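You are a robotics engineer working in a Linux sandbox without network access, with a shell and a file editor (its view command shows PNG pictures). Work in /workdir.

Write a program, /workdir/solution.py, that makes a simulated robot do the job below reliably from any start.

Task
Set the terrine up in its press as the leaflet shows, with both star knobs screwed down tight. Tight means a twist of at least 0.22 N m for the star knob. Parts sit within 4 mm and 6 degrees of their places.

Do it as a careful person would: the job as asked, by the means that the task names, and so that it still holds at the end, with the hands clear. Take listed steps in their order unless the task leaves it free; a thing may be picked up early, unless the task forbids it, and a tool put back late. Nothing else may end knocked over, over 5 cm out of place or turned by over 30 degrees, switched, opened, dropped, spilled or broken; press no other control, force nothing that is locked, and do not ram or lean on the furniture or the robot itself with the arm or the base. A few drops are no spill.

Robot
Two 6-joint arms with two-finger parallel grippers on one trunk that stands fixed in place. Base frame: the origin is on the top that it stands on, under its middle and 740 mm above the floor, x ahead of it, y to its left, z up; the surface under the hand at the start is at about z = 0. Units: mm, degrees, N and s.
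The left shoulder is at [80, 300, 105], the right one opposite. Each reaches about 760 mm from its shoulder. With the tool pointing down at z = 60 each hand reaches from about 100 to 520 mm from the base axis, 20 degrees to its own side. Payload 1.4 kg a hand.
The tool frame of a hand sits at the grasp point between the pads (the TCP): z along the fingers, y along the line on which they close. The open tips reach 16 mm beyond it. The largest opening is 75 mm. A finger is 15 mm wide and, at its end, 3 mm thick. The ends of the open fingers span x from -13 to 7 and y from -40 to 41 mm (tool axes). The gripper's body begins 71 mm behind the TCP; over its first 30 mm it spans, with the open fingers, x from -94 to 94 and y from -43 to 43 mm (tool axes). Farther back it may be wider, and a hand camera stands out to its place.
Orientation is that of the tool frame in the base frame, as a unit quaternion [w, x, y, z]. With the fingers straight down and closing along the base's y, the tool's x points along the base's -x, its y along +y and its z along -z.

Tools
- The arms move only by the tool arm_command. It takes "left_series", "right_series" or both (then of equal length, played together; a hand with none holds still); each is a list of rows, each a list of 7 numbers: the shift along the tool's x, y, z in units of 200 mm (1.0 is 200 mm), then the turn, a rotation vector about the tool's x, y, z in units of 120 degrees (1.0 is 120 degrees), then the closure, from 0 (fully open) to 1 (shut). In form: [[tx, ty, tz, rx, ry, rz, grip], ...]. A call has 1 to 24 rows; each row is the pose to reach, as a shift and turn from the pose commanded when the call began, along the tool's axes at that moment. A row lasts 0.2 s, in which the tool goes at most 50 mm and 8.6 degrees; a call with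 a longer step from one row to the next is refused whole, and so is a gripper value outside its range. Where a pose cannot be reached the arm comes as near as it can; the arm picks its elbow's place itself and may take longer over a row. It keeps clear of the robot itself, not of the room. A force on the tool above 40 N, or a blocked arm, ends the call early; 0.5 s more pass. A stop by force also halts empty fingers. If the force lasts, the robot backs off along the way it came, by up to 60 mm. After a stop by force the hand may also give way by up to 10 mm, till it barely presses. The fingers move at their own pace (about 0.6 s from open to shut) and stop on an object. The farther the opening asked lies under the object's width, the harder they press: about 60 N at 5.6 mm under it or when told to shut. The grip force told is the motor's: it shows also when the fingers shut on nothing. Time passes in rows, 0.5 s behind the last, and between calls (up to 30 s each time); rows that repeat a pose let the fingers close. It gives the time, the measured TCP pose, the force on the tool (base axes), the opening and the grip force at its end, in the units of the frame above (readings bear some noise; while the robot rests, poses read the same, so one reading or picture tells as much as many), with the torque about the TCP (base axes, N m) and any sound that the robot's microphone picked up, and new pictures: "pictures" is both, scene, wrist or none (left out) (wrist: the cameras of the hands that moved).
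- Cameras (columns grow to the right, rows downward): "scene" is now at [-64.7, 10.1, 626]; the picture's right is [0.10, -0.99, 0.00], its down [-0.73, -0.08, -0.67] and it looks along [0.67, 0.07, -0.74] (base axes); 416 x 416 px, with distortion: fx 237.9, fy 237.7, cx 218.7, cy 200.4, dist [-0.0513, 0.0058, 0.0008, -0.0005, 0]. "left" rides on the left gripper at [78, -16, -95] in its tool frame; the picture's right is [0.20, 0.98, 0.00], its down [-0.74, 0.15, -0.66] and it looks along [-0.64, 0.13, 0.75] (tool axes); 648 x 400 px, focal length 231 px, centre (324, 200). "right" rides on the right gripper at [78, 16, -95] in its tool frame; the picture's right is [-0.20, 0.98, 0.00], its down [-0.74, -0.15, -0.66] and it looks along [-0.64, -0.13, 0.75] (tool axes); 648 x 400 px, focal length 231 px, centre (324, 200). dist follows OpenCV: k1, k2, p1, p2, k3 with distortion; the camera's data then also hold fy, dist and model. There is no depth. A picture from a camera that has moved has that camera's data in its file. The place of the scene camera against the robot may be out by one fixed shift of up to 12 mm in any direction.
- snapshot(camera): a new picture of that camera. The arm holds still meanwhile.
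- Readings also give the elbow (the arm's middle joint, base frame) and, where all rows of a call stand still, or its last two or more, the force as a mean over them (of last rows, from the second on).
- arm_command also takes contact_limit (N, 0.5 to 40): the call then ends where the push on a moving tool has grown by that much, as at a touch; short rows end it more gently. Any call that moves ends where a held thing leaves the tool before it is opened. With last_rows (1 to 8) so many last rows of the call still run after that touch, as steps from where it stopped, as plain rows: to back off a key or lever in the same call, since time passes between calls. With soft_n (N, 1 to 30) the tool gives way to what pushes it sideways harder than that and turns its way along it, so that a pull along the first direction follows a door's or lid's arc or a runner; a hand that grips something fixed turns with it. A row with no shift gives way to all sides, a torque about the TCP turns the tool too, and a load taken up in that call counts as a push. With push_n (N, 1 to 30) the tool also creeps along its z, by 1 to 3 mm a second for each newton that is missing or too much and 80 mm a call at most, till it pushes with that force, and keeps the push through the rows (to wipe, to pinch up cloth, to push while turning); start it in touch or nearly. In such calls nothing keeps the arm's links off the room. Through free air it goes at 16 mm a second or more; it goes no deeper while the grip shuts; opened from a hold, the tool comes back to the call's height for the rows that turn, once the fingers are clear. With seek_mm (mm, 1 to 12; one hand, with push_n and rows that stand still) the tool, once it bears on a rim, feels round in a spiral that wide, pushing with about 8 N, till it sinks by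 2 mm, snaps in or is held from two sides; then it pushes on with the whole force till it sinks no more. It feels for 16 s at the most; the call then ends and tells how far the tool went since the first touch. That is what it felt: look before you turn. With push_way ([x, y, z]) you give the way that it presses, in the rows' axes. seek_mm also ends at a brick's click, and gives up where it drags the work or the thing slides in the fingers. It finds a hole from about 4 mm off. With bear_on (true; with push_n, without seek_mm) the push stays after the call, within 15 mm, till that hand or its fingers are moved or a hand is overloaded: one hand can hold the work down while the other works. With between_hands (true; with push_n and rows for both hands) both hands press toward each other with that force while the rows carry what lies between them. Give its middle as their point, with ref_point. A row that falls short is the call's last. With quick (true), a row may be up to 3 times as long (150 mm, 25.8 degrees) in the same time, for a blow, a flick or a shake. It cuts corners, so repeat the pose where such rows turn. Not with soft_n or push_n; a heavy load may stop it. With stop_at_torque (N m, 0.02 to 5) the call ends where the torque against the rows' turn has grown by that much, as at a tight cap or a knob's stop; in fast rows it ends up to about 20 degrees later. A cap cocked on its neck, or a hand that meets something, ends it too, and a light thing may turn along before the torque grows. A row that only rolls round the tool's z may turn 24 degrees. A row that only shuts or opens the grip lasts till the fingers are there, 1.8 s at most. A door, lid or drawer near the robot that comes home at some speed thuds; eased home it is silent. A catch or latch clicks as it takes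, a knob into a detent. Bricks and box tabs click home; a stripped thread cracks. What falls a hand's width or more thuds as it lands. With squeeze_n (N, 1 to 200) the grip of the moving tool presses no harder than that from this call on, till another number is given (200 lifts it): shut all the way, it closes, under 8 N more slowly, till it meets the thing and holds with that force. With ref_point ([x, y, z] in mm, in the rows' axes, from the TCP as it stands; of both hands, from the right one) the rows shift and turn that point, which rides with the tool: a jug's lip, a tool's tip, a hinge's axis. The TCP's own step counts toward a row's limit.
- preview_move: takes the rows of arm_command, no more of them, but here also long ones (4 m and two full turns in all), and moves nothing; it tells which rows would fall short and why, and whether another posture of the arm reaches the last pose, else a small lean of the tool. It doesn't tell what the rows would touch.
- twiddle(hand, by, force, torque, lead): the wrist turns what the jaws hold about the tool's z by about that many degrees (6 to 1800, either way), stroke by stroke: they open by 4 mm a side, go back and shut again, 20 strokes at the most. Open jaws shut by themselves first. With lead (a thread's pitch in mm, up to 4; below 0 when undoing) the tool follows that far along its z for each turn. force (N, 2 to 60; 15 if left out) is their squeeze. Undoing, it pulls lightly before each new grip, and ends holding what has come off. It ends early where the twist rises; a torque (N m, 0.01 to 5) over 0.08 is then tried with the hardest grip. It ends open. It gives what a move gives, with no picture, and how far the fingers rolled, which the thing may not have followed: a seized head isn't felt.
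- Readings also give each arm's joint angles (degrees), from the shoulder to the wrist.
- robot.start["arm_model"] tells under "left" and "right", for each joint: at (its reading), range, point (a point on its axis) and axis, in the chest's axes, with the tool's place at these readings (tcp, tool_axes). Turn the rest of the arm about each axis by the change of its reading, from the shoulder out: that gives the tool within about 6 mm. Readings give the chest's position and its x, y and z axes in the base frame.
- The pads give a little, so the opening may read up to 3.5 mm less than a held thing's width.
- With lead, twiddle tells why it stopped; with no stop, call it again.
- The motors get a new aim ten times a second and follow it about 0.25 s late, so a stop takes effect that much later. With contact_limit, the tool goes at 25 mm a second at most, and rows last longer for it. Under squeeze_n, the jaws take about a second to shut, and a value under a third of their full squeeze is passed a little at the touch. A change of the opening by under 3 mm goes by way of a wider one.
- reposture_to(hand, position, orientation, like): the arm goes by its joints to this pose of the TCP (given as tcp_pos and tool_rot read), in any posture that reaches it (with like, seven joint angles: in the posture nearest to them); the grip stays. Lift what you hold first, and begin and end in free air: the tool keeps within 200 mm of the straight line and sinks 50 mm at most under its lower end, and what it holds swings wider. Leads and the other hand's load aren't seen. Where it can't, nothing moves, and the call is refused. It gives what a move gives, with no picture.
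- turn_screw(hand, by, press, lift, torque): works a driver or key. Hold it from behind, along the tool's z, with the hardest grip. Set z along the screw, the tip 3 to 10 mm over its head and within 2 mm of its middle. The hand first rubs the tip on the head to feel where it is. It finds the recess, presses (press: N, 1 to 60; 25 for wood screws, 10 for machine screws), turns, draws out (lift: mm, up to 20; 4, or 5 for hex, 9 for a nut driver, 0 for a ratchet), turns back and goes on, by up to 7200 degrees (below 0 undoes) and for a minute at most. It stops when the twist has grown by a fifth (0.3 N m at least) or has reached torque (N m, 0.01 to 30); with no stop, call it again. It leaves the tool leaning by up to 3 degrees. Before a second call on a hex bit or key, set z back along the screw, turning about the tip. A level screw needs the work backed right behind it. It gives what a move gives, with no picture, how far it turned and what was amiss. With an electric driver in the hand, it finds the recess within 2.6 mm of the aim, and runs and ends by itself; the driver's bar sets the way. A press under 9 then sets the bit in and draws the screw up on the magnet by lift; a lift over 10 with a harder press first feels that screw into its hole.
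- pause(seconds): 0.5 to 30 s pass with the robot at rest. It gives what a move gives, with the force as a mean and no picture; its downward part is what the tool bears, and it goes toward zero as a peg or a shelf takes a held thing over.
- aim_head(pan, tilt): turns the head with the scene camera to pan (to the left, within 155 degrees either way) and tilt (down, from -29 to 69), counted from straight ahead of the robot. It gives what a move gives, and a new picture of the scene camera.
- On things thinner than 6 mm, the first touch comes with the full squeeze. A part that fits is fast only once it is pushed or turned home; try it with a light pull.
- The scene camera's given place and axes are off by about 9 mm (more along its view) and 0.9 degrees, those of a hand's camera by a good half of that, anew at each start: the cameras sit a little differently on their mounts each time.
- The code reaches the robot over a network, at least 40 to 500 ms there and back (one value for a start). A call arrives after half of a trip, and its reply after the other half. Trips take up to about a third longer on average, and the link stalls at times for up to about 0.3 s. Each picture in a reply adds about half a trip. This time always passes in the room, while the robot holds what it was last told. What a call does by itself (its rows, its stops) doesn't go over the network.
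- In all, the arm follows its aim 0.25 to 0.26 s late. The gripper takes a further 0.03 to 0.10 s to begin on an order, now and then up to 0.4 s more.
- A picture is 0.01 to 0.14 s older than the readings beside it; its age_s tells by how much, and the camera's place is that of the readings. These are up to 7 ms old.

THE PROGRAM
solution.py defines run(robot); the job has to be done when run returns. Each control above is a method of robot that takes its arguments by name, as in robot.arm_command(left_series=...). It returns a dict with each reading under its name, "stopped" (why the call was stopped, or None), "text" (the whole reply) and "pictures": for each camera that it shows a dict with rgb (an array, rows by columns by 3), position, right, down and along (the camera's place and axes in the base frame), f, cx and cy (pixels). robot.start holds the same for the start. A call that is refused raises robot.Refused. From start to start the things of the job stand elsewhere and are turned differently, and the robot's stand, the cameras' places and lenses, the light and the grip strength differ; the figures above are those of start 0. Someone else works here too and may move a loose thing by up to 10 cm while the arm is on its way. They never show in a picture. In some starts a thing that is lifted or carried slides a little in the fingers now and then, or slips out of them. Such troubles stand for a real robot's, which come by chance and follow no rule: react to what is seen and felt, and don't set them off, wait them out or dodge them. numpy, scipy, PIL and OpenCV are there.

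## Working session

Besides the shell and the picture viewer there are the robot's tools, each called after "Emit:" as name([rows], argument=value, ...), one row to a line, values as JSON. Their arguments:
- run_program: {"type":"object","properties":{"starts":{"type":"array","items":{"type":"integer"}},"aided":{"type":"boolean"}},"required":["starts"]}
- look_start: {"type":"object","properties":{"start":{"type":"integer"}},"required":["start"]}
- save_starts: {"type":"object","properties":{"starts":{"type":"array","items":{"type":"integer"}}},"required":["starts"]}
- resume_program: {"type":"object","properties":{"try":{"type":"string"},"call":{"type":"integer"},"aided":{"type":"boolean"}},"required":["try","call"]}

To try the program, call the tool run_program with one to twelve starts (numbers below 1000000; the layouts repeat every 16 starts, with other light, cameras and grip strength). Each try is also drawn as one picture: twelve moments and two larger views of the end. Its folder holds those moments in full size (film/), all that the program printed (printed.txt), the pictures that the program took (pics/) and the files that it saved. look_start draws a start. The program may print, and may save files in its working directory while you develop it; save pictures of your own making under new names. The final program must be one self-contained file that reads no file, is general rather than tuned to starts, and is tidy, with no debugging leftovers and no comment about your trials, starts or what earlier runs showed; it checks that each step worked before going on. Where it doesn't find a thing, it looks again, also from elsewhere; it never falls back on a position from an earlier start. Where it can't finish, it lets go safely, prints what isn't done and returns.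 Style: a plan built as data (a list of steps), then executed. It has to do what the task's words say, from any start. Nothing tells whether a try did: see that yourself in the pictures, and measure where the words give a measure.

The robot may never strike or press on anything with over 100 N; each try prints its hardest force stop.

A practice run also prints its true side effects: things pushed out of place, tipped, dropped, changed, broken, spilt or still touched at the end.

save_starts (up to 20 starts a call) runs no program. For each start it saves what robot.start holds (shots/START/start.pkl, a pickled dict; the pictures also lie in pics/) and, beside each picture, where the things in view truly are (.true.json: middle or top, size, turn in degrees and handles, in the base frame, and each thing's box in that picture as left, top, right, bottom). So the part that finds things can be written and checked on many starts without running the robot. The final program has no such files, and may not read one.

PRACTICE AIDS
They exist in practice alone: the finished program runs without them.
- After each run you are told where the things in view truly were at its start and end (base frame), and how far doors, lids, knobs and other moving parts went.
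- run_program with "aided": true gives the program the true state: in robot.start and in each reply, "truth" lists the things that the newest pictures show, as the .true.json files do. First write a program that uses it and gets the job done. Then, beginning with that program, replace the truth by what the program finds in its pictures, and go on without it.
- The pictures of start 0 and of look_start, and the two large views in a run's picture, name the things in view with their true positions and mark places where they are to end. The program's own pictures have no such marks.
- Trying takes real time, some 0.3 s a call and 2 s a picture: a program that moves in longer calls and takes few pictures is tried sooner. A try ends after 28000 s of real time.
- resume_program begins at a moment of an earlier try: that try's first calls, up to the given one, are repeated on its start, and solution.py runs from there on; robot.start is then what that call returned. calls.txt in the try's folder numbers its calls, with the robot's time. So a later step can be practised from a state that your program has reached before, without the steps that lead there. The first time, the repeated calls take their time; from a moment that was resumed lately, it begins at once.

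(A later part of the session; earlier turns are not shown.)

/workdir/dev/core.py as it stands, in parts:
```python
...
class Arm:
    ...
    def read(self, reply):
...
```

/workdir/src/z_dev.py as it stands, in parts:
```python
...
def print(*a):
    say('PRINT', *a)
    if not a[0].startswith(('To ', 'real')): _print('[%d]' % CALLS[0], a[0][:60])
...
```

View /workdir/runs/027_start108/film.png

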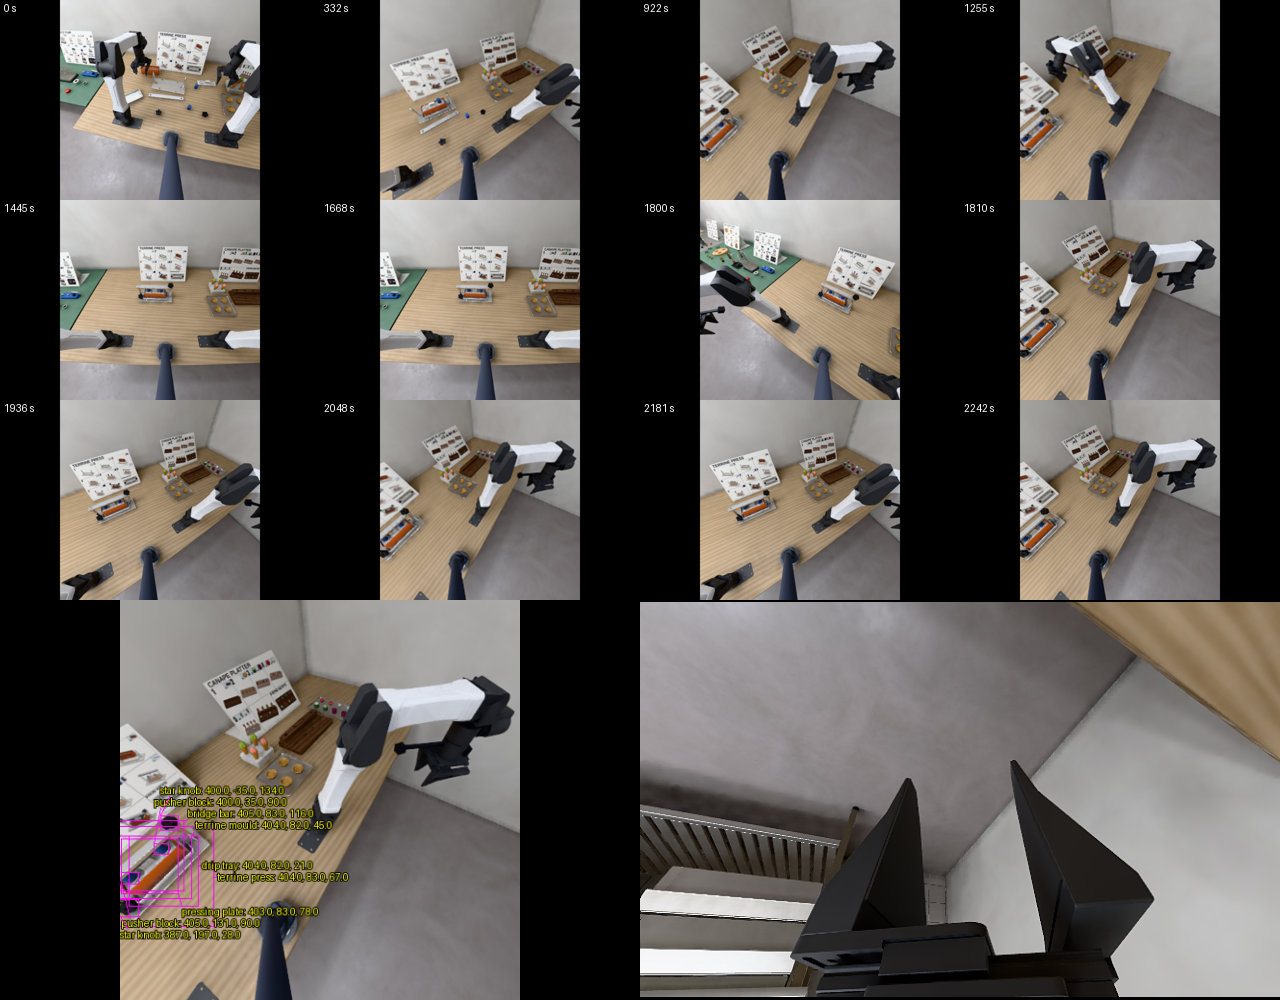

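```bash
cd /workdir; sed -n 305,342p runs/027_start108/calls.txt | awk '{printf "%s:%s:%s ",$1,$2,$4}'; ./py -c "
import cv2,numpy as np
ims=[cv2.imread('runs/027_start108/pics/%03d_left.png'%i) for i in (354,361,364,366,380,382)]
cv2.imwrite('v/a.png',np.vstack([np.hstack(ims[i:i+2]) for i in (0,2,4)]))
"
```

```text
305:791.1:arm_command 306:791.9:arm_command 307:792.0:snapshot 308:794.4:arm_command 309:794.5:snapshot 310:796.6:arm_command 311:798.1:arm_command 312:799.5:arm_command 313:801.0:arm_command 314:802.4:arm_command 315:804.7:arm_command 316:804.8:snapshot 317:811.1:arm_command 318:812.7:arm_command 319:812.8:snapshot 320:815.9:arm_command 321:816.0:snapshot 322:819.1:arm_command 323:820.5:arm_command 324:821.9:arm_command 325:823.4:arm_command 326:825.2:arm_command 327:830.6:arm_command 328:831.9:arm_command 329:836.1:arm_command 330:838.1:arm_command 331:839.4:arm_command 332:840.8:arm_command 333:843.2:arm_command 334:843.4:snapshot 335:849.2:arm_command 336:849.4:snapshot 337:850.8:arm_command 338:851.8:arm_command 339:854.2:arm_command 340:859.4:arm_command 341:861.0:aim_head 342:862.5:aim_head 
```

View /workdir/v/a.png

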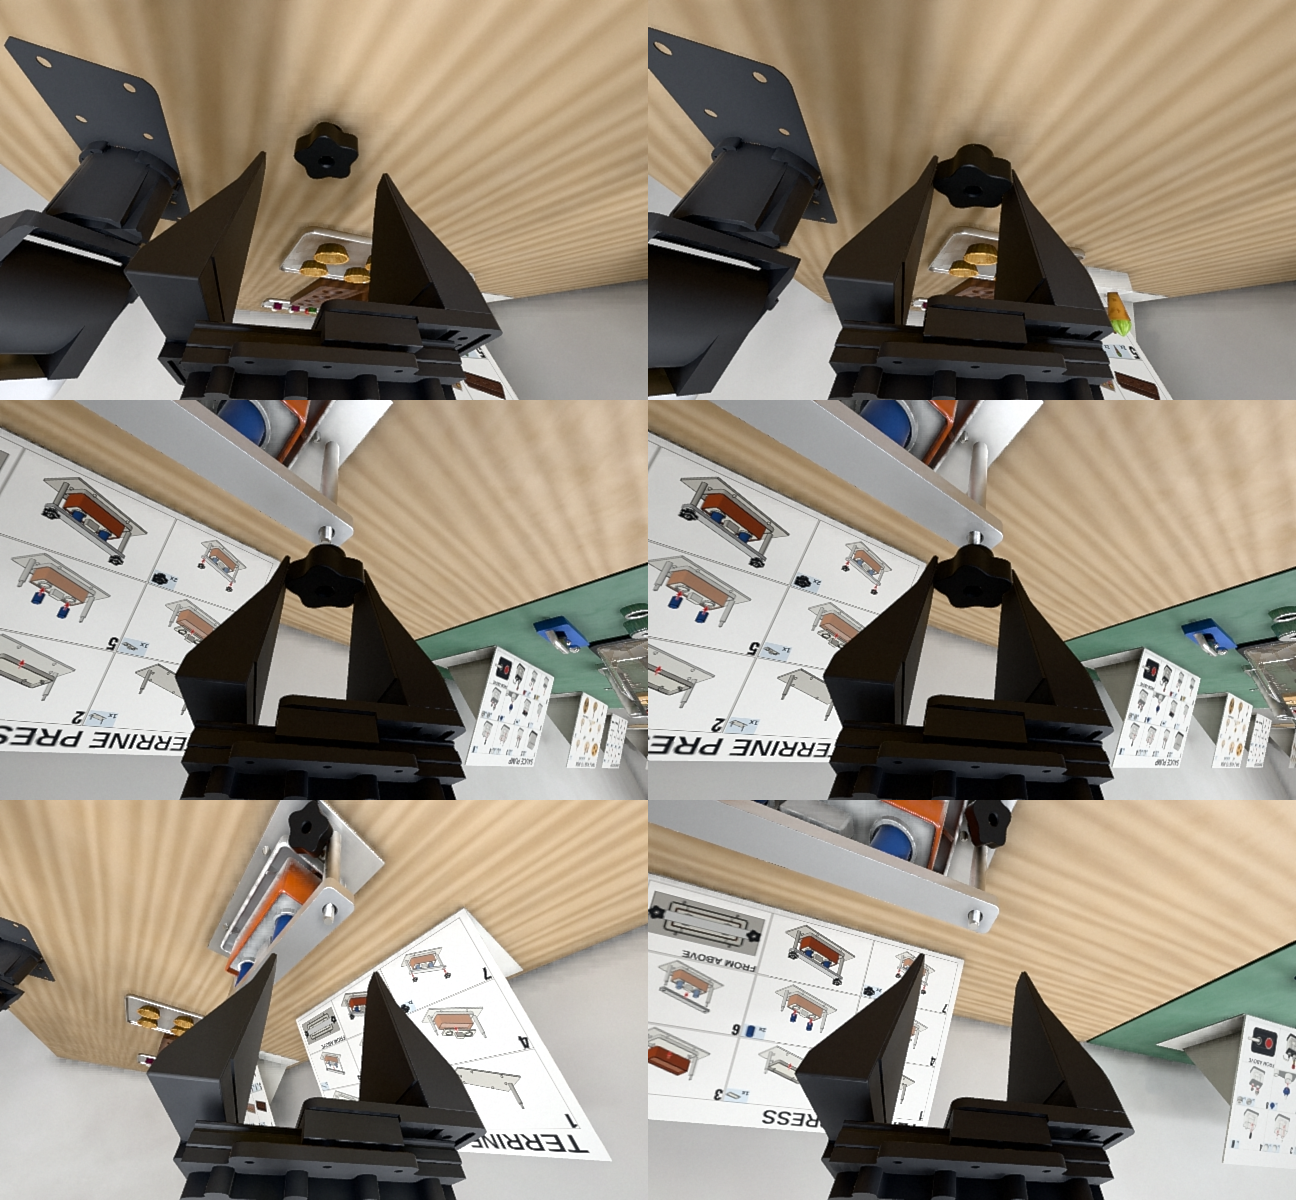

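```bash
cd /workdir; sed -n 70,260p src/e_arm.py; sed -n 204,228p runs/027_start108/calls.txt | awk '{printf "%s:%s:%s ",$1,$2,$4}'
```

```text
        """The true pose of the tool when the joints read q."""
        return self.links(q)[2]

    def place(self, change=NO_CHANGE):
        return self.links(self.q, change)[2]

    def solve(self, tool):
        """What the joints read when the tool truly has this pose."""
        return backward(self.side, inv(self.foot(self.errors)) @ tool) - self.errors[ZEROS] - self.errors[WOBBLE]

    def posture(self, tool):
        """Like solve, but the tool leans outward, about its load, where the wrist's limit asks for that."""
        q = self.solve(tool)
        for _ in range(3):
            excess = np.clip(q[..., 3] - HIGHEST[3] + 1, 0, 20)
            pivot = frame(np.eye(3), (tool @ self.load.pose if self.load else tool)[..., :3, 3])
            pivot = pivot @ turn(Z, -self.side * q[..., 0])
            tool = pivot @ turn(Y, -excess / 1.35) @ inv(pivot) @ tool
            q = self.solve(tool)
        return q

    def note_mount(self, data):
        """Works out where on the tool the pictures' data put the camera."""
        self.mounts.append(put(inv(forward(self.side, self.q)), np.array([data["position"]]))[0])
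        self.mount = frame(lens(self.side)[:3, :3], np.median(self.mounts, 0))

    def lens(self, change=NO_CHANGE):
        return self.mount @ twist((self.errors + change[..., self.slot])[..., MOUNT])

    def camera(self, picture, change=NO_CHANGE):
        return self.links(picture.joints, change)[2] @ self.lens(change)

    def balls(self, q, opening, load=None):
        """The centres and radii of balls round the arm, hand and load."""
        forearm, wrist, tool = self.links(q)
        groups = [(tool, hand_balls(self.side, opening)), (wrist, WRIST_BALLS), (forearm, FOREARM_BALLS)]
        if load:
            groups.append((tool @ load.pose, load.shape.balls() - (0, 0, 0, FINE)))
        return (np.concatenate([put(pose, balls[:, :3]) for pose, balls in groups], -2),
                np.concatenate([balls[:, 3] for _, balls in groups]))

    def hulls(self):
        """Sets of points whose hulls hold the arm."""
        forearm, wrist, tool = self.links(self.q)
        joints = [shift(z=-70) @ shoulder(self.side), shoulder(self.side), forearm, wrist @ shift(z=74),
                  tool @ shift(-20, 0, -110), tool @ shift(-10, 0, -20)]
        balls = [joint[:3, 3] + radius * BALL for joint, radius in zip(joints, (55, 55, 60, 75, 115, 50))]
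        return [np.vstack(pair) for pair in zip(balls, balls[1:])]

    def sag(self, q):
        """How far each joint is bent by the load's weight or, with the load set down, by the push."""
        burden = -self.push if self.push is not None else self.load.part.weight if self.load else 0
        middle = self.load.pose @ shift(z=self.load.shape.height / 2) if self.load else np.eye(4)
        heights = (forward(self.side, q + np.vstack([np.eye(6), np.zeros(6)]) * 0.01) @ middle)[:, 2, 3]
        return burden * (heights[:6] - heights[6]) / np.radians(10) / STIFFNESS

    def read(self, reply):
        joints = np.array(reply[self.name + "_joint angles"])[[0, 1, 3, 4, 5, 6]]
        told = Rotation.from_quat(np.roll(reply[self.name + "_tool_rot"], -1))
        rotation = Rotation.concatenate([told, Rotation.from_matrix(forward(self.side, joints)[:3, :3])]).mean()
        q = backward(self.side, frame(rotation.as_matrix(), reply[self.name + "_tcp_pos"]))
        if self.q is not None:
            way = abs(q - self.q).max()
            self.wobble(np.exp(-way / 25 - min(way, 0.5) / 4))
        self.q, self.width, self.reply = q, reply[self.name + "_gripper_width"], reply

    def command(self, aims, **options):
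        """Plays the joint angles as rows; a new opening of the fingers comes first."""
        if self.opening != self.opened:
            aims, self.opened = [self.aim, *aims], self.opening
        for first in range(0, len(aims), 24):
            some = np.array(aims[first:first + 24])
            rows = untwist(inv(forward(self.side, self.aim)) @ forward(self.side, some)) / np.repeat([200, 120], 3)
            rows = np.c_[rows.round(7), np.full(len(rows), 1 - self.opening / WIDEST)].tolist()
            try:
                reply = self.robot.arm_command(**{self.name + "_series": rows}, **options)
            except self.robot.Refused as refusal:
                raise Trouble(f"the {self.name} arm refused a move: {refusal}") from None
            self.read(reply)
            self.aim = some[-1]
            if reply["stopped"] or "out of reach" in reply["text"]:
                self.aim, self.bend = self.q, np.zeros(6)
                if not reply["stopped"]:
                    self.barred.append(self.q)
                elif "left the tool" in reply["stopped"]:
                    self.drop()
                raise Trouble(f"the {self.name} arm stopped: {reply['stopped'] or 'out of reach'}")

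    def take_aim(self):
        """A stop leaves open what the robot is aiming at; a move to a given pose settles that.  For free air only."""
        tool = forward(self.side, self.aim)
        with suppress(self.robot.Refused):
            self.read(self.robot.reposture_to(
                hand=self.name, position=tool[:3, 3].tolist(), like=np.insert(self.aim, 2, 0).tolist(),
                orientation=np.roll(Rotation.from_matrix(tool[:3, :3]).as_quat(), 1).tolist()))
        self.adrift = False

    def follow(self, path, pace, steady=False, **options):
        """Goes through joint angles, at most pace mm a row, with each joint's aim ahead by its deadband.

        With steady, what the joints lag beyond their deadband now is made up for as well.
        """
        gap = self.aim - self.q - self.bend
        lead = np.clip(gap, -deadband(self.q), deadband(self.q))
        bias, q, aims = (gap - lead) * steady, self.q, [self.aim]
        for goal in path:
            lead, self.bend = np.clip(lead + 5 * (goal - q), -deadband(goal), deadband(goal)), self.sag(goal)
            aim = np.clip(goal + lead + bias + self.bend, LOWEST - (1, 1, 5, 1, 1, 0), HIGHEST + (1, 1, 1, 1, 1, 0))
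            poses = forward(self.side, np.linspace(aims[-1], aim, 9))
            steps = 8 * untwist(inv(poses[:-1]) @ poses[1:])
            count = max(norm(steps[:, :3], axis=1).max() / pace, abs(aim - aims[-1]).max() / 12,
                        norm(steps[:, 3:], axis=1).max() / min(8, 2 + pace / 4))
            aims += list(np.linspace(aims[-1], aim, int(count) + 2)[1:])
            q = goal
        easing = [aims[-1] + (aims[-2] - aims[-1]) * rest for rest in (0.45, 0.15, 0.03, 0)]
        self.command(aims[1:-1] + easing, **options)

    def trace(self, tools, pace, steady=False, **options):
        """Goes through true poses."""
        path = self.posture(tools)
        if leeway(path).min() < -3:
            raise Trouble(f"the {self.name} arm cannot reach that far")
        self.follow(path, pace, steady, **options)

    def glide(self, goal, pace=10, steady=False):
        """Goes straight to a true pose."""
        way = untwist(inv(self.place()) @ goal)
        count = 1 + int(max(norm(way[:3]) / pace, norm(way[3:]) / 5))
        self.trace(self.place() @ twist(np.outer(np.arange(1, count + 1) / count, way)), pace * 2, steady)

    def settle(self, goal, within, tries):
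        """Goes to a true pose in free air and closes in on it."""
        goal = self.tool(self.posture(goal))
        for attempt in range(tries):
            miss = self.place()[:3, 3] - goal[:3, 3]
            if norm(miss * (1, 1, 0.35)) < within and norm(untwist(inv(goal) @ self.place())[3:]) < 0.7 * within:
                return
            self.glide(goal, steady=attempt > 0)

    def grip(self, opening, squeeze=200):
        self.opening = opening
        self.command([self.aim] * 2, squeeze_n=squeeze)

    def holds(self):
        """Whether the fingers are as far apart as the grasp makes them."""
        return max(self.grasp.grip.width - 5, 1) < self.width < self.grasp.grip.width + 4

    def check_slide(self):
        slide = self.grasp.hold @ self.load.pose
        if norm(slide[:3, 3]) > 16 or tilt_of(slide) > 13:
            raise Trouble(f"the {self.load.kind} has slid in the fingers")

    def overhang(self):
        """How far the finger tips seem to stand out below the load."""
        return max(0, -put(inv(self.load.pose), FINGER_TIP)[:, 2].min())

    def drop(self):
        """Notes that the load is gone."""
        if self.load:
            self.load.forget()
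        self.load = None

    def lower_load(self):
        """Goes straight down till the load rests on something, so that it can be let go."""
        with suppress(Trouble):
            self.trace(shift(z=-np.arange(3, self.place()[2, 3] + 3, 3)) @ self.place(), 5, contact_limit=12)
        self.drop()

    def relax(self):
        """Stops pushing or pulling on whatever the hand touches."""
        self.push, self.bend = None, np.zeros(6)
        self.command(np.linspace(self.aim, self.q, 4)[1:])

    def snap(self):
        picture = Picture(self.robot.snapshot(camera=self.name)["pictures"][self.name], self.wood)
        self.note_mount(picture.data)
        self.q = picture.joints = backward(self.side, picture.pose @ inv(self.mount))
        back = inv(self.lens())
        for finger, corners in product(ENDS, FINGER_HULLS):
            picture.cover(put(back, (corners + (0, self.width / 2, 0)) * (1, finger, 1)), 3)
        picture.cover(put(back, PALM_HULL), 3)
        return picture

    def see_fingers(self):
        """Learns how the camera sits on the hand from a picture of the empty fingers."""
        picture, self.fingers.shape = self.snap(), Fingers(self.side, self.width)
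        picture.covered[:] = 0
        self.belief.assume(self.fingers, np.eye(4), (0.2, 0.1, 0.2, 0.1, 0.1, 0.1), self)
        self.belief.observe(self, picture, self.fingers)
204:455.4:snapshot 205:459.9:arm_command 206:460.0:snapshot 207:463.1:arm_command 208:464.6:arm_command 209:464.7:snapshot 210:467.8:arm_command 211:469.2:arm_command 212:470.7:arm_command 213:472.5:arm_command 214:478.0:arm_command 215:479.2:arm_command 216:483.5:arm_command 217:485.5:arm_command 218:486.7:arm_command 219:488.2:arm_command 220:490.6:arm_command 221:490.7:snapshot 222:497.4:arm_command 223:497.5:snapshot 224:499.5:arm_command 225:499.6:snapshot 226:501.7:arm_command 227:503.1:arm_command 228:507.8:arm_command 
```

```bash
cd /workdir; cat src/b_parts.py | sed -n 95,196p; cat src/z_dev.py
```

```text
    def lying(self, tilt):
        """The pose in which the part, tilted so far, touches the table with its middle above the origin."""
        pose = turn(Y, tilt) @ shift(z=-self.height / 2)
        return shift(z=-put(pose, np.vstack([self.points, self.corners]))[:, 2].min()) @ pose

    def balls(self):
        """Balls that fill the underside of the part, for when it is carried."""
        r = min(7, self.height / 2)
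        spots = [np.linspace(r - half, half - r, 1 + int(np.ceil((half - r) / 10))) for half in self.half]
        return np.array([(x, y, r, r) for x in spots[0] for y in spots[1]])


STUD_X, STUD_TOP, RING_X = 118.1, 133.7, 48.0
ENDS = (-1, 1)
STAR = np.array([(18.9 + 2.37 * np.cos(5 * a)) * np.array([np.cos(a), np.sin(a)])
                 for a in np.radians(np.arange(0, 360, 6))])
LOBES = 14.7 * np.array([(np.cos(a), np.sin(a)) for a in np.radians(np.arange(0, 360, 72))])
CARD, CARD_SLOPE = outline(215, 76.5, 1, step=6), np.sqrt(3)  # a leaflet leans back on its struts

SHAPES = {
    "press": Shape(
        [prism(135, 58, 1, 0, 10)]
        + [prism(r, r, r, low, high, s * STUD_X) for s in ENDS for r, low, high in ((7, 10, 110), (4, 110, STUD_TOP))],
        [(outline(135, 57.75, 1), 10, METAL, ALWAYS)]
        + [(circle(r, s * STUD_X), z, METAL, FAR) for s in ENDS for r, z in ((7, 110.2), (3.8, STUD_TOP))],
        [rod(r, r, r, low, high, METAL, s * STUD_X)
         for s in ENDS for r, low, high in ((7, 10, 110), (3.8, 110, STUD_TOP))]),
    "tray": Shape(
        [prism(95, 42.5, 8, 0, 3)] + walls(92, 42.5, 2.5, 20)[:2] + walls(95, 39.5, 2.5, 20)[2:],
        [(outline(95, 42.4, 8), 20, LIGHT, ALWAYS), (outline(92.3, 40, 5.8)[::-1], 20.3, LIGHT, ALWAYS)]),
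    "mould": Shape(
        [prism(80, 27.7, 5, 0, 45)] + walls(78.5, 27.7, 3.5, 60)[:2] + walls(80, 26, 3.5, 60)[2:],
        [(outline(80, 27.65, 4.9), 60, ORANGE, FAR), (outline(76.95, 24.05, 2)[::-1], 59.3, ORANGE, FAR),
         (outline(79.3, 27, 4.9), 0, ORANGE, NEAR)]),
    "plate": Shape(
        [prism(75.5, 23.5, 2, 0, 9), prism(18, 7, 1.5, 9, 36)]
        + [prism(17.4, 17.4, 17.4, 9, 17.2, s * RING_X) for s in ENDS],
        [(outline(75.2, 23.3, 2), 9, LIGHT, NEAR), (outline(75.2, 23.3, 2), 9, METAL, FAR),
         (outline(75.1, 23.1, 2), 2.6, METAL, NEAR), (outline(17.5, 6.65, 1.5), 35.9, METAL, FAR)]
        + [(ring, 17.3, LIGHT, side) for s in ENDS for ring, side in (
            (circle(17.35, s * RING_X), ALWAYS), (circle(14.5, s * RING_X)[::-1], FAR),
            (circle(15, s * RING_X)[::-1], NEAR))],
        [rod(75.2, 23.3, 2, 3, 9, METAL), rod(17.5, 6.65, 1.5, 9, 35, METAL)]),
    "block": Shape(
        [prism(12.2, 12.2, 12.2, 0, 40)],
        [(circle(11.7), 39.9, BLUE, FAR), (circle(12.17), 0.6, BLUE, NEAR)], [rod(12.15, 12.15, 12.15, 2, 36, BLUE)]),
    "bar": Shape(
        [prism(133, 14, 5, 0, 12)],
        [(outline(133, 14, 5), 11.9, METAL, ALWAYS)]
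        + [(circle(4.25, s * STUD_X)[::-1], 11.7, METAL, ALWAYS) for s in ENDS]),
    "knob": Shape(
        [prism(16, 16, 16, 11, 23.7), prism(11.1, 11.1, 11.1, 0, 11)]
        + [prism(6.5, 6.5, 6.5, 11, 23.7, x, y) for x, y in LOBES],
        [(STAR, 23.7, DARK, FAR), (STAR, 11, DARK, NEAR), (circle(11.1), -0.3, DARK, NEAR),
         (circle(5.25)[::-1], 23.7, LIGHT, ALWAYS)],
        [rod(11.1, 11.1, 11.1, 0, 11, DARK)] + [rod(6.5, 6.5, 6.5, 11, 23.7, DARK, x, y) for x, y in LOBES]),
    "leaflet": Shape(
        [prism(215, (190 - y) / 2, 1, 0, y * CARD_SLOPE, y=(190 + y) / 2 - 20) for y in np.linspace(13, 153, 12)],
        [(CARD + (0, 56.5), (CARD[:, 1] + 76.5) * CARD_SLOPE, LIGHT, ALWAYS)]),
}


class Fingers:
    """The silhouette of a hand's fingers, to be fitted like a Shape."""

    def __init__(self, side, width):
        points, runs = [], []
        for finger, corners in FINGER_OUTLINES:
            corners = (np.array(corners) + (0, finger * width / 2, 0)) * (1, side, 1)
            for start, end in zip(corners, corners[1:]):
                shares = np.linspace(0.15, 0.85, 2 + int(norm(end - start) / 3))[:, None]
                points.append(start + (end - start) * shares)
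                runs.append(np.tile(side * (end - start) / len(shares), (len(shares), 1)))
        self.points, self.runs = np.vstack(points), np.vstack(runs)

    def edges(self, eye):
        return self.points, self.runs, np.full(len(self.points), DARK)


def in_sight(eye, points, solids):
    """Which points none of the solids, each a shape and its pose, hides from the eye."""
    shown = np.ones(len(points), bool)
    for shape, pose in solids:
        shown[shown] = ~shape.hides(put(inv(pose), eye[None])[0], put(inv(pose), points[shown]))
    return shown


class Stack:
    """Solids that rest on each other, to be fitted like one Shape."""

    def __init__(self, solids):
        self.solids = solids

    def edges(self, eye):
        found = []
        for i, (shape, pose) in enumerate(self.solids):
            points, runs, contrasts = shape.edges(put(inv(pose), eye[None])[0])
            points, runs = put(pose, points), runs @ pose[:3, :3].T
            shown = in_sight(eye, points, self.solids[:i] + self.solids[i + 1:])
            found.append((points[shown], runs[shown], contrasts[shown]))
        return map(np.concatenate, zip(*found))


import pickle, time, traceback, sys
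np.set_printoptions(precision=1, suppress=True, linewidth=250)
LOG, CALLS, NOW = [], [0], {}
NAMES = {'terrine press': 'press', 'drip tray': 'tray', 'terrine mould': 'mould', 'pressing plate': 'plate', 'bridge bar': 'bar', 'pusher block': 'block', 'star knob': 'knob'}
OUT = open('say.txt', 'w')
_print = print
def say(*a): _print('[%d]' % CALLS[0], *[round(float(x), 2) if isinstance(x, float) else x for x in a], file=OUT, flush=True)
def print(*a):
    say('PRINT', *a)
    if not a[0].startswith(('To ', 'real')): _print('[%d]' % CALLS[0], a[0][:60])
class Spy:
    def __init__(s, r): s.r = r; s.start = r.start; s.Refused = r.Refused; s.truth = r.start.get('truth')
    def __getattr__(s, n):
        def f(**k):
            if CALLS[0] > 900: raise SystemExit('too long')
            o = getattr(s.r, n)(**k); CALLS[0] += 1
            if o.get('pictures'): s.truth = o.get('truth')
            odd = [l for l in o['text'].split('\n') if l and not l.startswith(('left_', 'right_', 'chest', 'head', 'time', 'left joints allow', 'right joints allow'))]
            if o.get('stopped') or (odd and n == 'arm_command'): say('   REPLY:', o.get('stopped'), odd)
            return o
        return f
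def wrap(cls, name, after):
    old = getattr(cls, name)
    def new(s, *a, **k):
        t0 = time.process_time(); r = old(s, *a, **k); after(s, r, time.process_time() - t0, *a, **k); return r
    setattr(cls, name, new)
_cmd = Arm.command
def cmd(s, aims, **k):
    q0, a0 = s.q, s.aim
    try: _cmd(s, aims, **k)
    finally:
        who = [f.name for f in traceback.extract_stack(limit=7)[:-1] if f.name not in ('new', 'follow', 'trace')][-3:]
        f, tq, d = s.reply[s.name + '_wrist_force'], s.reply[s.name + '_wrist_torque'], NOW.get('descent')
        LOG.append(dict(kind='move', n=CALLS[0], h=s.name, who=who, q0=q0, a0=a0, aims=np.array(aims), q=s.q, sag=s.bend, load=s.load and (s.load.kind, s.load.pose), w=s.width, f=f, tq=tq, err=s.errors.copy()))
        if d and s is d.arm and s.load is d.thing and 'travel' not in who: say('      mv', '.'.join(who), untwist(d.offset()), 'F', f, 'w', s.width)
        elif 'tighten' in who: say('      mv', '.'.join(who), s.place()[:3, 3], 'yaw %.1f' % yaw_of(s.place() @ turn(Z, 90)), 'F', f, 'T', tq, 'w', s.width, s.reply[s.name + '_gripper_force'])
Arm.command = cmd
wrap(Descent, '__init__', lambda s, *a: NOW.update(descent=s))
wrap(Descent, 'step_aside', lambda s, *a: say('   ASIDE', untwist(s.aside)))
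wrap(Job, 'sits_well', lambda s, r, t, th, step: say('   SEAT', th.kind, r, th.pose[:3, 3], 'yaw %.1f tilt %.1f' % (yaw_of(th.pose), tilt_of(th.pose))))
def chosen(s, c, t, th, *a): say('CHOOSE', th.kind, c.cost, c.arm and (c.arm.name, c.grip[:4], untwist(inv(DOWN) @ c.reach)[3:]), '%.1fs' % t)
wrap(Planner, 'choose', chosen); wrap(Planner, 'turning', chosen); wrap(Planner, 'rolling', chosen)
wrap(Planner, 'resting_place', lambda s, r, t, arm: say('REST', r[:3, 3], 'tilt', tilt_of(r), 'tool', tilt_of(r @ inv(arm.load.pose) @ DOWN)))
_examine = Job.examine
def examine(s, knob):
    global say
    old, said = say, []; n = len(LOG); say = lambda *a: said.append(a) if a[0] == '   obs' and a[2] == 'knob' else old(*a)
    try: _examine(s, knob)
    finally:
        say = old; LOG[n:] = [e for e in LOG[n:] if e['kind'] != 'obs' or e['thing'] != 'knob']; sup = [float(a[4][1:5]) if a[4] else 0 for a in said]
        T = [t for t in s.head.robot.truth or [] if 'knob' in t['name']]; c = knob.middle[:3, 3]; t = min(T, key=lambda t: norm(c - t['centre']), default=None)
        say('EXAMINE', c, 'tilt %.0f' % tilt_of(knob.place()), 'true', t and (t['centre'], t['tilt']), np.reshape(sup, (len(KNOB_RESTS), -1)).mean(1).round(2).tolist() if sup and len(sup) % len(KNOB_RESTS) == 0 else '')
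Job.examine = examine
wrap(Planner, 'relay', lambda s, r, t, *a: say('RELAY', r[0], r[1] is not None and (r[1][:2, 3], round(yaw_of(r[1]))), '%.1fs' % t))
FITS = []
wrap(Sighting, 'fit', lambda s, f, t: FITS.append((s, f)))
_obs = Belief.observe
def obs(s, eye, picture, thing, others=(), *a, **k):
    t0 = time.process_time(); FITS.clear(); r = _obs(s, eye, picture, thing, others, *a, **k); S, f = FITS[0]
    tr = [t for t in (eye.robot.truth or []) if NAMES.get(t['name']) == thing.kind]; p = thing.place(); c = put(p, np.array([[0, 0, getattr(thing.shape, 'height', 0) / 2]]))[0]
    t = min(tr, key=lambda t: norm(c - t['centre']), default=None)
    say('   obs', getattr(eye, 'name', 'head'), thing.kind + '*' * thing.held, {True: 'OK', False: 'FAIL', None: 'none'}[r], f and ('s%.2f l%d' % (f.support, f.length)), f and f.offset, *[('alone' if thing.riders and S_.shape is thing.shape else 'wide') + ' s%.2f' % g.support + (' %s' % g.offset if g.support > f.support + 0.1 or thing.riders and S_.shape is thing.shape else '') for S_, g in FITS[1:] if g],
        'at', c, *(['err', c - t['centre'], 'yaw %.1f' % ((yaw_of(p) - t['yaw'] + 180 / getattr(thing.part, 'turns', 2)) % (360 / getattr(thing.part, 'turns', 2)) - 180 / getattr(thing.part, 'turns', 2)), 'tilt', t['tilt']] if t else []))
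    if thing.kind != 'fingers': LOG.append(dict(kind='obs', n=CALLS[0], h=getattr(eye, 'name', 'head'), thing=thing.kind, held=thing.held, data=picture.data, wood=eye.wood, covered=np.packbits(picture.covered), seen=S.seen, spread=S.spread, others=[(o.kind, S.seen @ inv(p) @ o.place()) for o in others], riders=[(o.kind, o.pose) for o in thing.riders], fit=f and tuple(f), ok=bool(r), truth=eye.robot.truth, w=getattr(eye, 'width', 0), place=p, err=eye.errors.copy(), camera=eye.camera(picture)))
    return r
Belief.observe = obs
wrap(Head, 'snap', lambda s, p, t, *a: LOG.append(dict(kind='scene', n=CALLS[0], data=p.data, wood=s.wood, truth=s.robot.truth, q=[arm.q for arm in NOW['job'].arms], aim=a)))
_adopt = Finder.adopt
def adopt(s, thing, finds, least):
    finds = sorted(finds, key=lambda f: -f.merit); r = _adopt(s, thing, finds, least)
    say('ADOPT', thing.kind, least, r and (thing.place()[:3, 3], round(yaw_of(thing.place())), round(tilt_of(thing.place()))), *['%.2f%s' % (f.merit, f.pose[:3, 3].round().astype(int)) for f in finds[:5]])
    return r
Finder.adopt = adopt
wrap(Arm, 'snap', lambda s, p, t: LOG.append(dict(kind='wrist', n=CALLS[0], h=s.name, data=p.data, wood=s.wood, covered=np.packbits(p.covered), camera=s.camera(p))))
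def run(robot):
    t0 = time.time()
    try:
        NOW['job'] = job = Job(Spy(robot)); job.run()
    finally:
        print('real %.0f cpu %.0f' % (time.time() - t0, time.process_time())); pickle.dump(LOG, open('log.pkl', 'wb'))
```

```bash
cd /workdir; cat > dev/bt.py <<'EOF'
import glob,re,numpy as np
for f in sorted(glob.glob('/workdir/runs/*/say.txt')):
    if int(f.split('/')[3][:3])<17: continue
    L=open(f).read().split('\n')
    i=0;rows=[]
    B=[(n,l) for n,l in enumerate(L) if ' mv ' in l and 'bites' in l]
    grp=[]
    for n,l in B:
        if grp and n==grp[-1][-1][0]+1: grp[-1].append((n,l))
        else: grp.append([(n,l)])
    for g in grp:
        V=[[np.array(x.split(),float) for x in re.findall(r'\[([^\]]*)\]',l)[1:]] for n,l in g]
        nxt=L[g[-1][0]+1]
        print(f.split('/')[3][:3],f.split('/')[3][9:],' '.join('%5.1f'%v[0][2] for v in V),'| rise %.1f'%(V[-1][0][2]-V[-2][0][2]),'xy',V[-2][0][:2],V[-1][0][:2],'Fz %.1f %.1f'%(V[-2][1][2],V[-1][1][2]),'OK' if 'relax' in nxt else 'again')
EOF
python3 dev/bt.py | cut -c1-150 | tail -150
```

```text
Traceback (most recent call last):
  File "/workdir/dev/bt.py", line 12, in <module>
    V=[[np.array(x.split(),float) for x in re.findall(r'\[([^\]]*)\]',l)[1:]] for n,l in g]
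        ~~~~~~~~^^^^^^^^^^^^^^^^^
ValueError: could not convert string to float: '1.8,'
```

```bash
cd /workdir; sed -i "s/np.array(x.split(),float)/np.array(x.replace(',',' ').split(),float)/" dev/bt.py; python3 dev/bt.py | cut -c1-150 > v/bt.txt; wc -l v/bt.txt; tail -130 v/bt.txt
```

```text
96 v/bt.txt
018 48   3.1   2.1   2.0   8.2 | rise 6.2 xy [-0.8  0.4] [-2.1 -3.7] Fz 1.2 -2.3 again
018 48   3.2   2.0   1.9   8.9 | rise 7.0 xy [-1.1  0.7] [-2.7 -2.9] Fz 0.7 -1.0 again
018 48   2.1   1.9   2.1   8.0 | rise 5.9 xy [-1.1  0.8] [-2.9 -3.9] Fz -0.3 -1.8 again
018 48   2.9   1.9   1.6   8.5 | rise 6.9 xy [-1.1  0.6] [-2.  -4.1] Fz -0.1 -2.7 again
018 48   2.3   1.8   1.7   8.1 | rise 6.4 xy [-2.4  0.3] [-2.6 -3.6] Fz 0.4 -2.1 again
018 48   3.2   1.9   1.8   7.5 | rise 5.7 xy [-1.1  0.9] [-2.8 -2.3] Fz 0.0 -0.4 again
018 48   2.0   1.7   2.0   8.2 | rise 6.2 xy [-2.1  0.3] [-3.2 -2.9] Fz 2.7 -1.0 again
018 48   2.0   1.6   1.6   8.6 | rise 7.0 xy [-1.6  0.6] [-2.3 -4.6] Fz 0.8 -1.4 again
018 48   3.9   2.8  -1.9  -1.4 | rise 0.5 xy [1.5 0.2] [ 2.  -0.2] Fz -1.6 -8.1 OK
018 48   5.0   4.4  -1.1  -0.3 | rise 0.8 xy [1.8 0.3] [2.  0.3] Fz -0.4 -1.5 OK
018 49   2.4  -1.8  -2.3  -1.3 | rise 1.0 xy [0.7 1.6] [0.7 1.4] Fz -0.6 -7.9 OK
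018 49   2.4  -1.2  -1.2  -0.3 | rise 0.9 xy [0.6 0.7] [0.9 0.6] Fz 3.7 -6.9 OK
018 50   3.0  -1.3  -2.5  -2.0 | rise 0.5 xy [ 0.1 -2.4] [ 0.2 -2.4] Fz 0.7 -8.4 OK
018 50   3.2   2.3   1.8   7.3 | rise 5.5 xy [-0.6 -1.1] [-0.4 -0.5] Fz 0.7 -2.5 again
018 50   1.8  -1.6  -2.6  -1.5 | rise 1.1 xy [-1.8 -1.8] [-1.4 -2. ] Fz -2.6 -7.6 OK
018 51   2.9  -1.8  -2.4  -1.8 | rise 0.6 xy [0.8 1.4] [1.9 0.9] Fz 0.9 -4.0 OK
018 51   5.1  -0.6  -1.0  -0.4 | rise 0.6 xy [-0.9  1.1] [0.4 2. ] Fz -0.4 -4.8 OK
018 52   2.5  -0.6  -1.3  -1.2 | rise 0.1 xy [ 0.7 -1. ] [-0.7 -1. ] Fz -1.1 -7.6 OK
018 52   1.1   0.5  -0.6  -0.1 | rise 0.5 xy [ 0.6 -1.8] [-0.7 -3. ] Fz -0.5 -6.2 OK
018 53   1.3  -1.6  -2.4  -1.8 | rise 0.6 xy [-1.1 -1. ] [-1.1 -1.1] Fz 1.2 -5.2 OK
018 53   2.2  -1.1  -2.1  -0.5 | rise 1.6 xy [2.2 0. ] [2.4 0.2] Fz -1.3 -4.3 OK
018 54   2.3  -1.5  -1.6  -1.1 | rise 0.5 xy [-1.6 -1.6] [-1.6 -1.6] Fz 1.4 -6.5 OK
018 54   3.2   2.8  -1.4  -1.2 | rise 0.2 xy [-0.6 -3.6] [-0.5 -3.8] Fz -2.1 -7.0 OK
018 56   2.7  -0.8  -1.1  -0.4 | rise 0.7 xy [ 2.7 -1.7] [ 2.4 -2.3] Fz -0.5 -6.3 OK
018 56   5.1   3.9   0.4   1.2 | rise 0.8 xy [2.3 0.3] [ 2.1 -1.7] Fz 0.2 -5.8 OK
018 57   1.0  -0.9  -1.3  -0.8 | rise 0.5 xy [2.  1.4] [2.  1.3] Fz -0.5 -8.6 OK
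018 57   3.0   2.0  -2.2  -1.7 | rise 0.5 xy [2.8 0.8] [ 3.6 -0. ] Fz 0.4 -5.0 OK
018 58   2.0  -1.2  -1.7  -1.4 | rise 0.3 xy [ 1.2 -0.2] [1.1 0.2] Fz 1.1 -7.4 OK
018 58   2.9  -0.3  -1.8  -0.8 | rise 1.0 xy [ 0.9 -0.2] [ 0.8 -0.2] Fz 1.1 -7.9 OK
018 59  -0.5  -1.6  -2.2  -1.4 | rise 0.8 xy [-1.1  2.2] [-0.9  2.2] Fz 0.1 -3.9 OK
018 59   2.7  -1.2  -1.7  -1.2 | rise 0.5 xy [-0.3  1.6] [-0.3  1.4] Fz 0.0 -10.1 OK
020 60   0.9   0.5  -1.1  -0.4 | rise 0.7 xy [ 0.4 -1.1] [ 0.1 -1.1] Fz -0.5 -3.2 OK
020 60   3.5   3.0  -1.9  -1.3 | rise 0.6 xy [-2.7 -2.5] [-1.9 -2.5] Fz -0.6 -7.6 OK
020 61   0.9   1.0   0.4   4.3 | rise 3.9 xy [1.2 1.6] [-0.8  1.2] Fz 3.6 -2.4 again
020 61   1.5   1.0   0.6   6.1 | rise 5.5 xy [0.6 4.8] [-0.5  2.1] Fz 1.6 -1.6 again
020 61   2.4   0.7   0.6   5.2 | rise 4.6 xy [0.1 3.3] [-1.5  0.2] Fz 3.1 -1.3 again
020 61   1.0   1.0   0.2   4.6 | rise 4.4 xy [1.  0.3] [ 0.1 -0.4] Fz 3.7 -2.5 again
020 61   2.6  -3.2  -4.4  -4.0 | rise 0.4 xy [-2.5 -1.5] [-2.5 -1.5] Fz -4.1 -8.1 OK
020 61   3.1   2.5  -2.6  -1.2 | rise 1.4 xy [-0.1 -2.5] [-0.4 -2.8] Fz -2.7 -9.6 OK
020 62   3.5   2.5  -1.9  -1.2 | rise 0.7 xy [0.4 1.3] [0.8 1.1] Fz 0.9 -6.2 OK
020 62   2.3  -1.2  -2.0  -1.2 | rise 0.8 xy [ 1.8 -0.3] [ 1.6 -0.2] Fz 0.6 -2.8 OK
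020 63   1.9  -0.6  -1.6  -0.4 | rise 1.2 xy [-0.8  0.9] [0.3 1.9] Fz -2.5 -2.8 OK
020 63   2.4  -1.7  -1.8  -1.1 | rise 0.7 xy [1.  1.8] [0.9 1.5] Fz 2.1 -9.1 OK
020 64   2.9  -2.1  -2.9  -2.1 | rise 0.8 xy [1.4 0.8] [1.4 0.8] Fz 0.0 -9.5 OK
020 64   3.7  -0.5  -1.1   0.1 | rise 1.2 xy [1.6 1.4] [ 0.4 -0.3] Fz -1.4 -0.1 OK
020 65   2.1   1.3  -3.1  -1.5 | rise 1.6 xy [0.5 1.1] [1.1 1. ] Fz -2.4 -7.2 OK
020 65   2.8  -1.7  -1.4  -0.7 | rise 0.7 xy [0.7 0.6] [1.7 0.2] Fz -0.1 -5.9 OK
020 66   1.7  -1.6  -2.6  -2.0 | rise 0.6 xy [ 0.4 -1.3] [ 0.2 -1.5] Fz -0.2 -5.8 OK
020 66   3.1   2.0  -2.0  -1.3 | rise 0.7 xy [-1. -2.] [-0.8 -2. ] Fz 0.7 -7.5 OK
020 67   2.1  -2.3  -2.9  -1.9 | rise 1.0 xy [1.3 0.4] [1.  0.7] Fz 2.2 -5.6 OK
020 67   3.8  -0.5  -1.1  -0.7 | rise 0.4 xy [-0.3 -0.1] [1.3 1.1] Fz -1.3 -6.2 OK
020 68   2.9  -0.3  -1.3  -0.9 | rise 0.4 xy [ 0.3 -1.5] [-0.7 -1.5] Fz 2.0 -6.2 OK
020 68   3.7   0.1  -0.8   0.1 | rise 0.9 xy [ 1.  -1.4] [ 0.7 -1.8] Fz -1.3 -2.5 OK
020 69   2.0  -1.0  -1.9  -1.6 | rise 0.3 xy [-1.6  0.7] [-1.6  0.7] Fz -1.0 -6.9 OK
020 69   0.4  -2.0  -2.6  -1.8 | rise 0.8 xy [0.8 1.4] [1.5 0.1] Fz -0.4 -4.4 OK
021 72   3.4   3.0  -1.7  -1.3 | rise 0.4 xy [ 2.1 -1.3] [ 2.2 -1.3] Fz -0.6 -7.0 OK
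021 73   2.3  -1.5  -1.6  -1.2 | rise 0.4 xy [0.8 1.3] [1.  1.3] Fz 0.4 -7.2 OK
021 73   2.9   2.1  -2.1  -1.4 | rise 0.7 xy [3.3 0.5] [3.3 0.4] Fz 3.1 -8.5 OK
021 75   1.9  -0.7  -1.6  -1.2 | rise 0.4 xy [-1.1 -1.5] [-0.8 -1.2] Fz 0.1 -7.6 OK
021 75   1.2   0.0  -0.7  -0.2 | rise 0.5 xy [-1.1 -2.2] [-1.1 -2.5] Fz 1.0 -5.6 OK
021 76   4.0   3.3  -1.2  -0.5 | rise 0.7 xy [ 0.6 -2.8] [-0.  -3.4] Fz 1.7 -4.6 OK
021 76   2.8  -1.2  -2.0  -1.3 | rise 0.7 xy [-1.  -2.1] [-1.1 -1.8] Fz -0.6 -8.7 OK
021 78   3.3   2.1  -2.0  -1.3 | rise 0.7 xy [1.8 3.8] [1.9 3.8] Fz 1.4 -4.3 OK
021 78   3.9  -0.6  -1.1  -0.5 | rise 0.6 xy [ 1.8 -1. ] [ 1.3 -2.7] Fz -0.4 -4.5 OK
021 80   2.5   2.1  -1.8  -1.5 | rise 0.3 xy [0.2 0.8] [0.3 0.6] Fz -0.8 -5.5 OK
021 80   1.4   0.7  -0.7   0.0 | rise 0.7 xy [0.7 0.5] [1.  0.6] Fz -0.5 -4.3 OK
021 86   2.9  -1.2  -2.0  -1.6 | rise 0.4 xy [-2.2 -0.8] [-1.7 -0.9] Fz 0.6 -6.6 OK
021 86   3.6   3.1  -1.0  -0.4 | rise 0.6 xy [-0.5 -2.9] [-0.8 -2.8] Fz -1.3 -9.9 OK
021 87  -0.1  -2.3  -2.8  -1.4 | rise 1.4 xy [3.5 1.4] [2.9 1.6] Fz -2.3 -4.0 OK
021 87   2.6  -1.1  -1.8  -0.9 | rise 0.9 xy [0.1 1.2] [0.1 1.4] Fz -0.4 -1.6 OK
025 192   2.7   2.3  -2.5  -1.8 | rise 0.7 xy [1.8 0.8] [1.6 1.2] Fz 1.0 -9.5 OK
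025 192   3.5  -0.3  -1.1  -0.2 | rise 0.9 xy [1.  0.4] [0.9 0.5] Fz 1.7 -5.0 OK
025 193   1.8  -1.8  -1.9  -1.1 | rise 0.8 xy [0.7 1.3] [1.  1.3] Fz -1.9 -5.4 OK
025 193   3.1   1.8  -1.7  -0.8 | rise 0.9 xy [2.7 1.4] [2.8 1.3] Fz 1.9 -6.2 OK
025 194   2.4   2.1   1.3   5.7 | rise 4.4 xy [-0.3  2.7] [-0.1 -1. ] Fz 1.2 -1.9 again
025 194   3.2   2.7  -2.4  -1.5 | rise 0.9 xy [ 0.3 -3.3] [ 0.5 -3. ] Fz -0.8 -8.4 OK
025 194   2.7   2.4  -1.7  -1.3 | rise 0.4 xy [-1.7 -2.3] [-1.9 -2. ] Fz 1.1 -7.7 OK
025 195   1.8   0.3   1.2   4.9 | rise 3.7 xy [-1.5  0.6] [ 0.4 -0.7] Fz -0.8 -3.9 again
025 195   2.3  -3.2  -3.8  -2.6 | rise 1.2 xy [1.1 2.6] [1.  2.7] Fz -2.7 -3.9 OK
025 195   0.8  -0.8  -0.6   0.1 | rise 0.7 xy [-0.8  2.1] [0.7 3.1] Fz 0.3 -2.7 OK
025 196   3.4   3.0  -1.6  -1.0 | rise 0.6 xy [ 0.2 -4.2] [-0.7 -4.4] Fz -0.7 -7.2 OK
025 196   4.2  -0.1  -1.6  -0.6 | rise 1.0 xy [ 1.7 -2.3] [ 1.6 -2.3] Fz -0.5 -4.1 OK
025 197   1.5  -1.8  -2.8  -2.3 | rise 0.5 xy [-0.8 -2.3] [-0.7 -2.1] Fz -1.6 -6.0 OK
025 197   2.4   0.9  -2.5  -0.9 | rise 1.6 xy [3.4 0. ] [2.9 0.4] Fz 2.7 -6.4 OK
025 198   4.6  -0.3  -0.9  -0.4 | rise 0.5 xy [ 0.2 -1.1] [ 0.3 -0.9] Fz -0.8 -6.9 OK
025 198   3.0  -1.3  -1.8  -1.1 | rise 0.7 xy [ 0.9 -1.1] [-0.6 -1.6] Fz -1.0 -8.9 OK
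025 199   2.8   1.9   2.2   6.6 | rise 4.4 xy [-3.1  1.3] [ 0.  -0.1] Fz 5.3 -2.8 again
025 199   2.8  -2.0  -2.6  -1.8 | rise 0.8 xy [-0.3  2.4] [0.7 2. ] Fz 0.6 -2.8 OK
025 199   3.5   2.1  -2.2  -1.2 | rise 1.0 xy [0. 3.] [0.2 3.1] Fz -0.9 -3.9 OK
025 201   1.8  -1.9  -2.0  -1.6 | rise 0.4 xy [1.5 1.6] [1.7 1.7] Fz -0.6 -6.8 OK
025 201   2.8  -0.8  -1.4  -1.4 | rise 0.0 xy [-0.1  1.4] [0.7 2.4] Fz 0.8 -7.8 OK
025 203   2.7  -0.9  -1.3  -0.9 | rise 0.4 xy [0.3 2.4] [0.5 2.4] Fz 3.1 -4.1 OK
025 203   2.7   2.4  -2.2  -1.8 | rise 0.4 xy [1.6 3.2] [0.9 2.6] Fz -0.7 -8.4 OK
025 205   2.8  -0.7  -1.7  -1.1 | rise 0.6 xy [-0.3 -2.5] [-1.6 -2.7] Fz 2.0 -9.9 OK
025 205   2.8  -0.3  -1.3  -0.7 | rise 0.6 xy [ 1.8 -1.6] [ 0.5 -2.4] Fz 1.6 -4.0 OK
025 207  -0.1  -1.3  -1.8  -1.5 | rise 0.3 xy [-0.6  1.8] [-0.3  2.4] Fz -0.3 -7.6 OK
```

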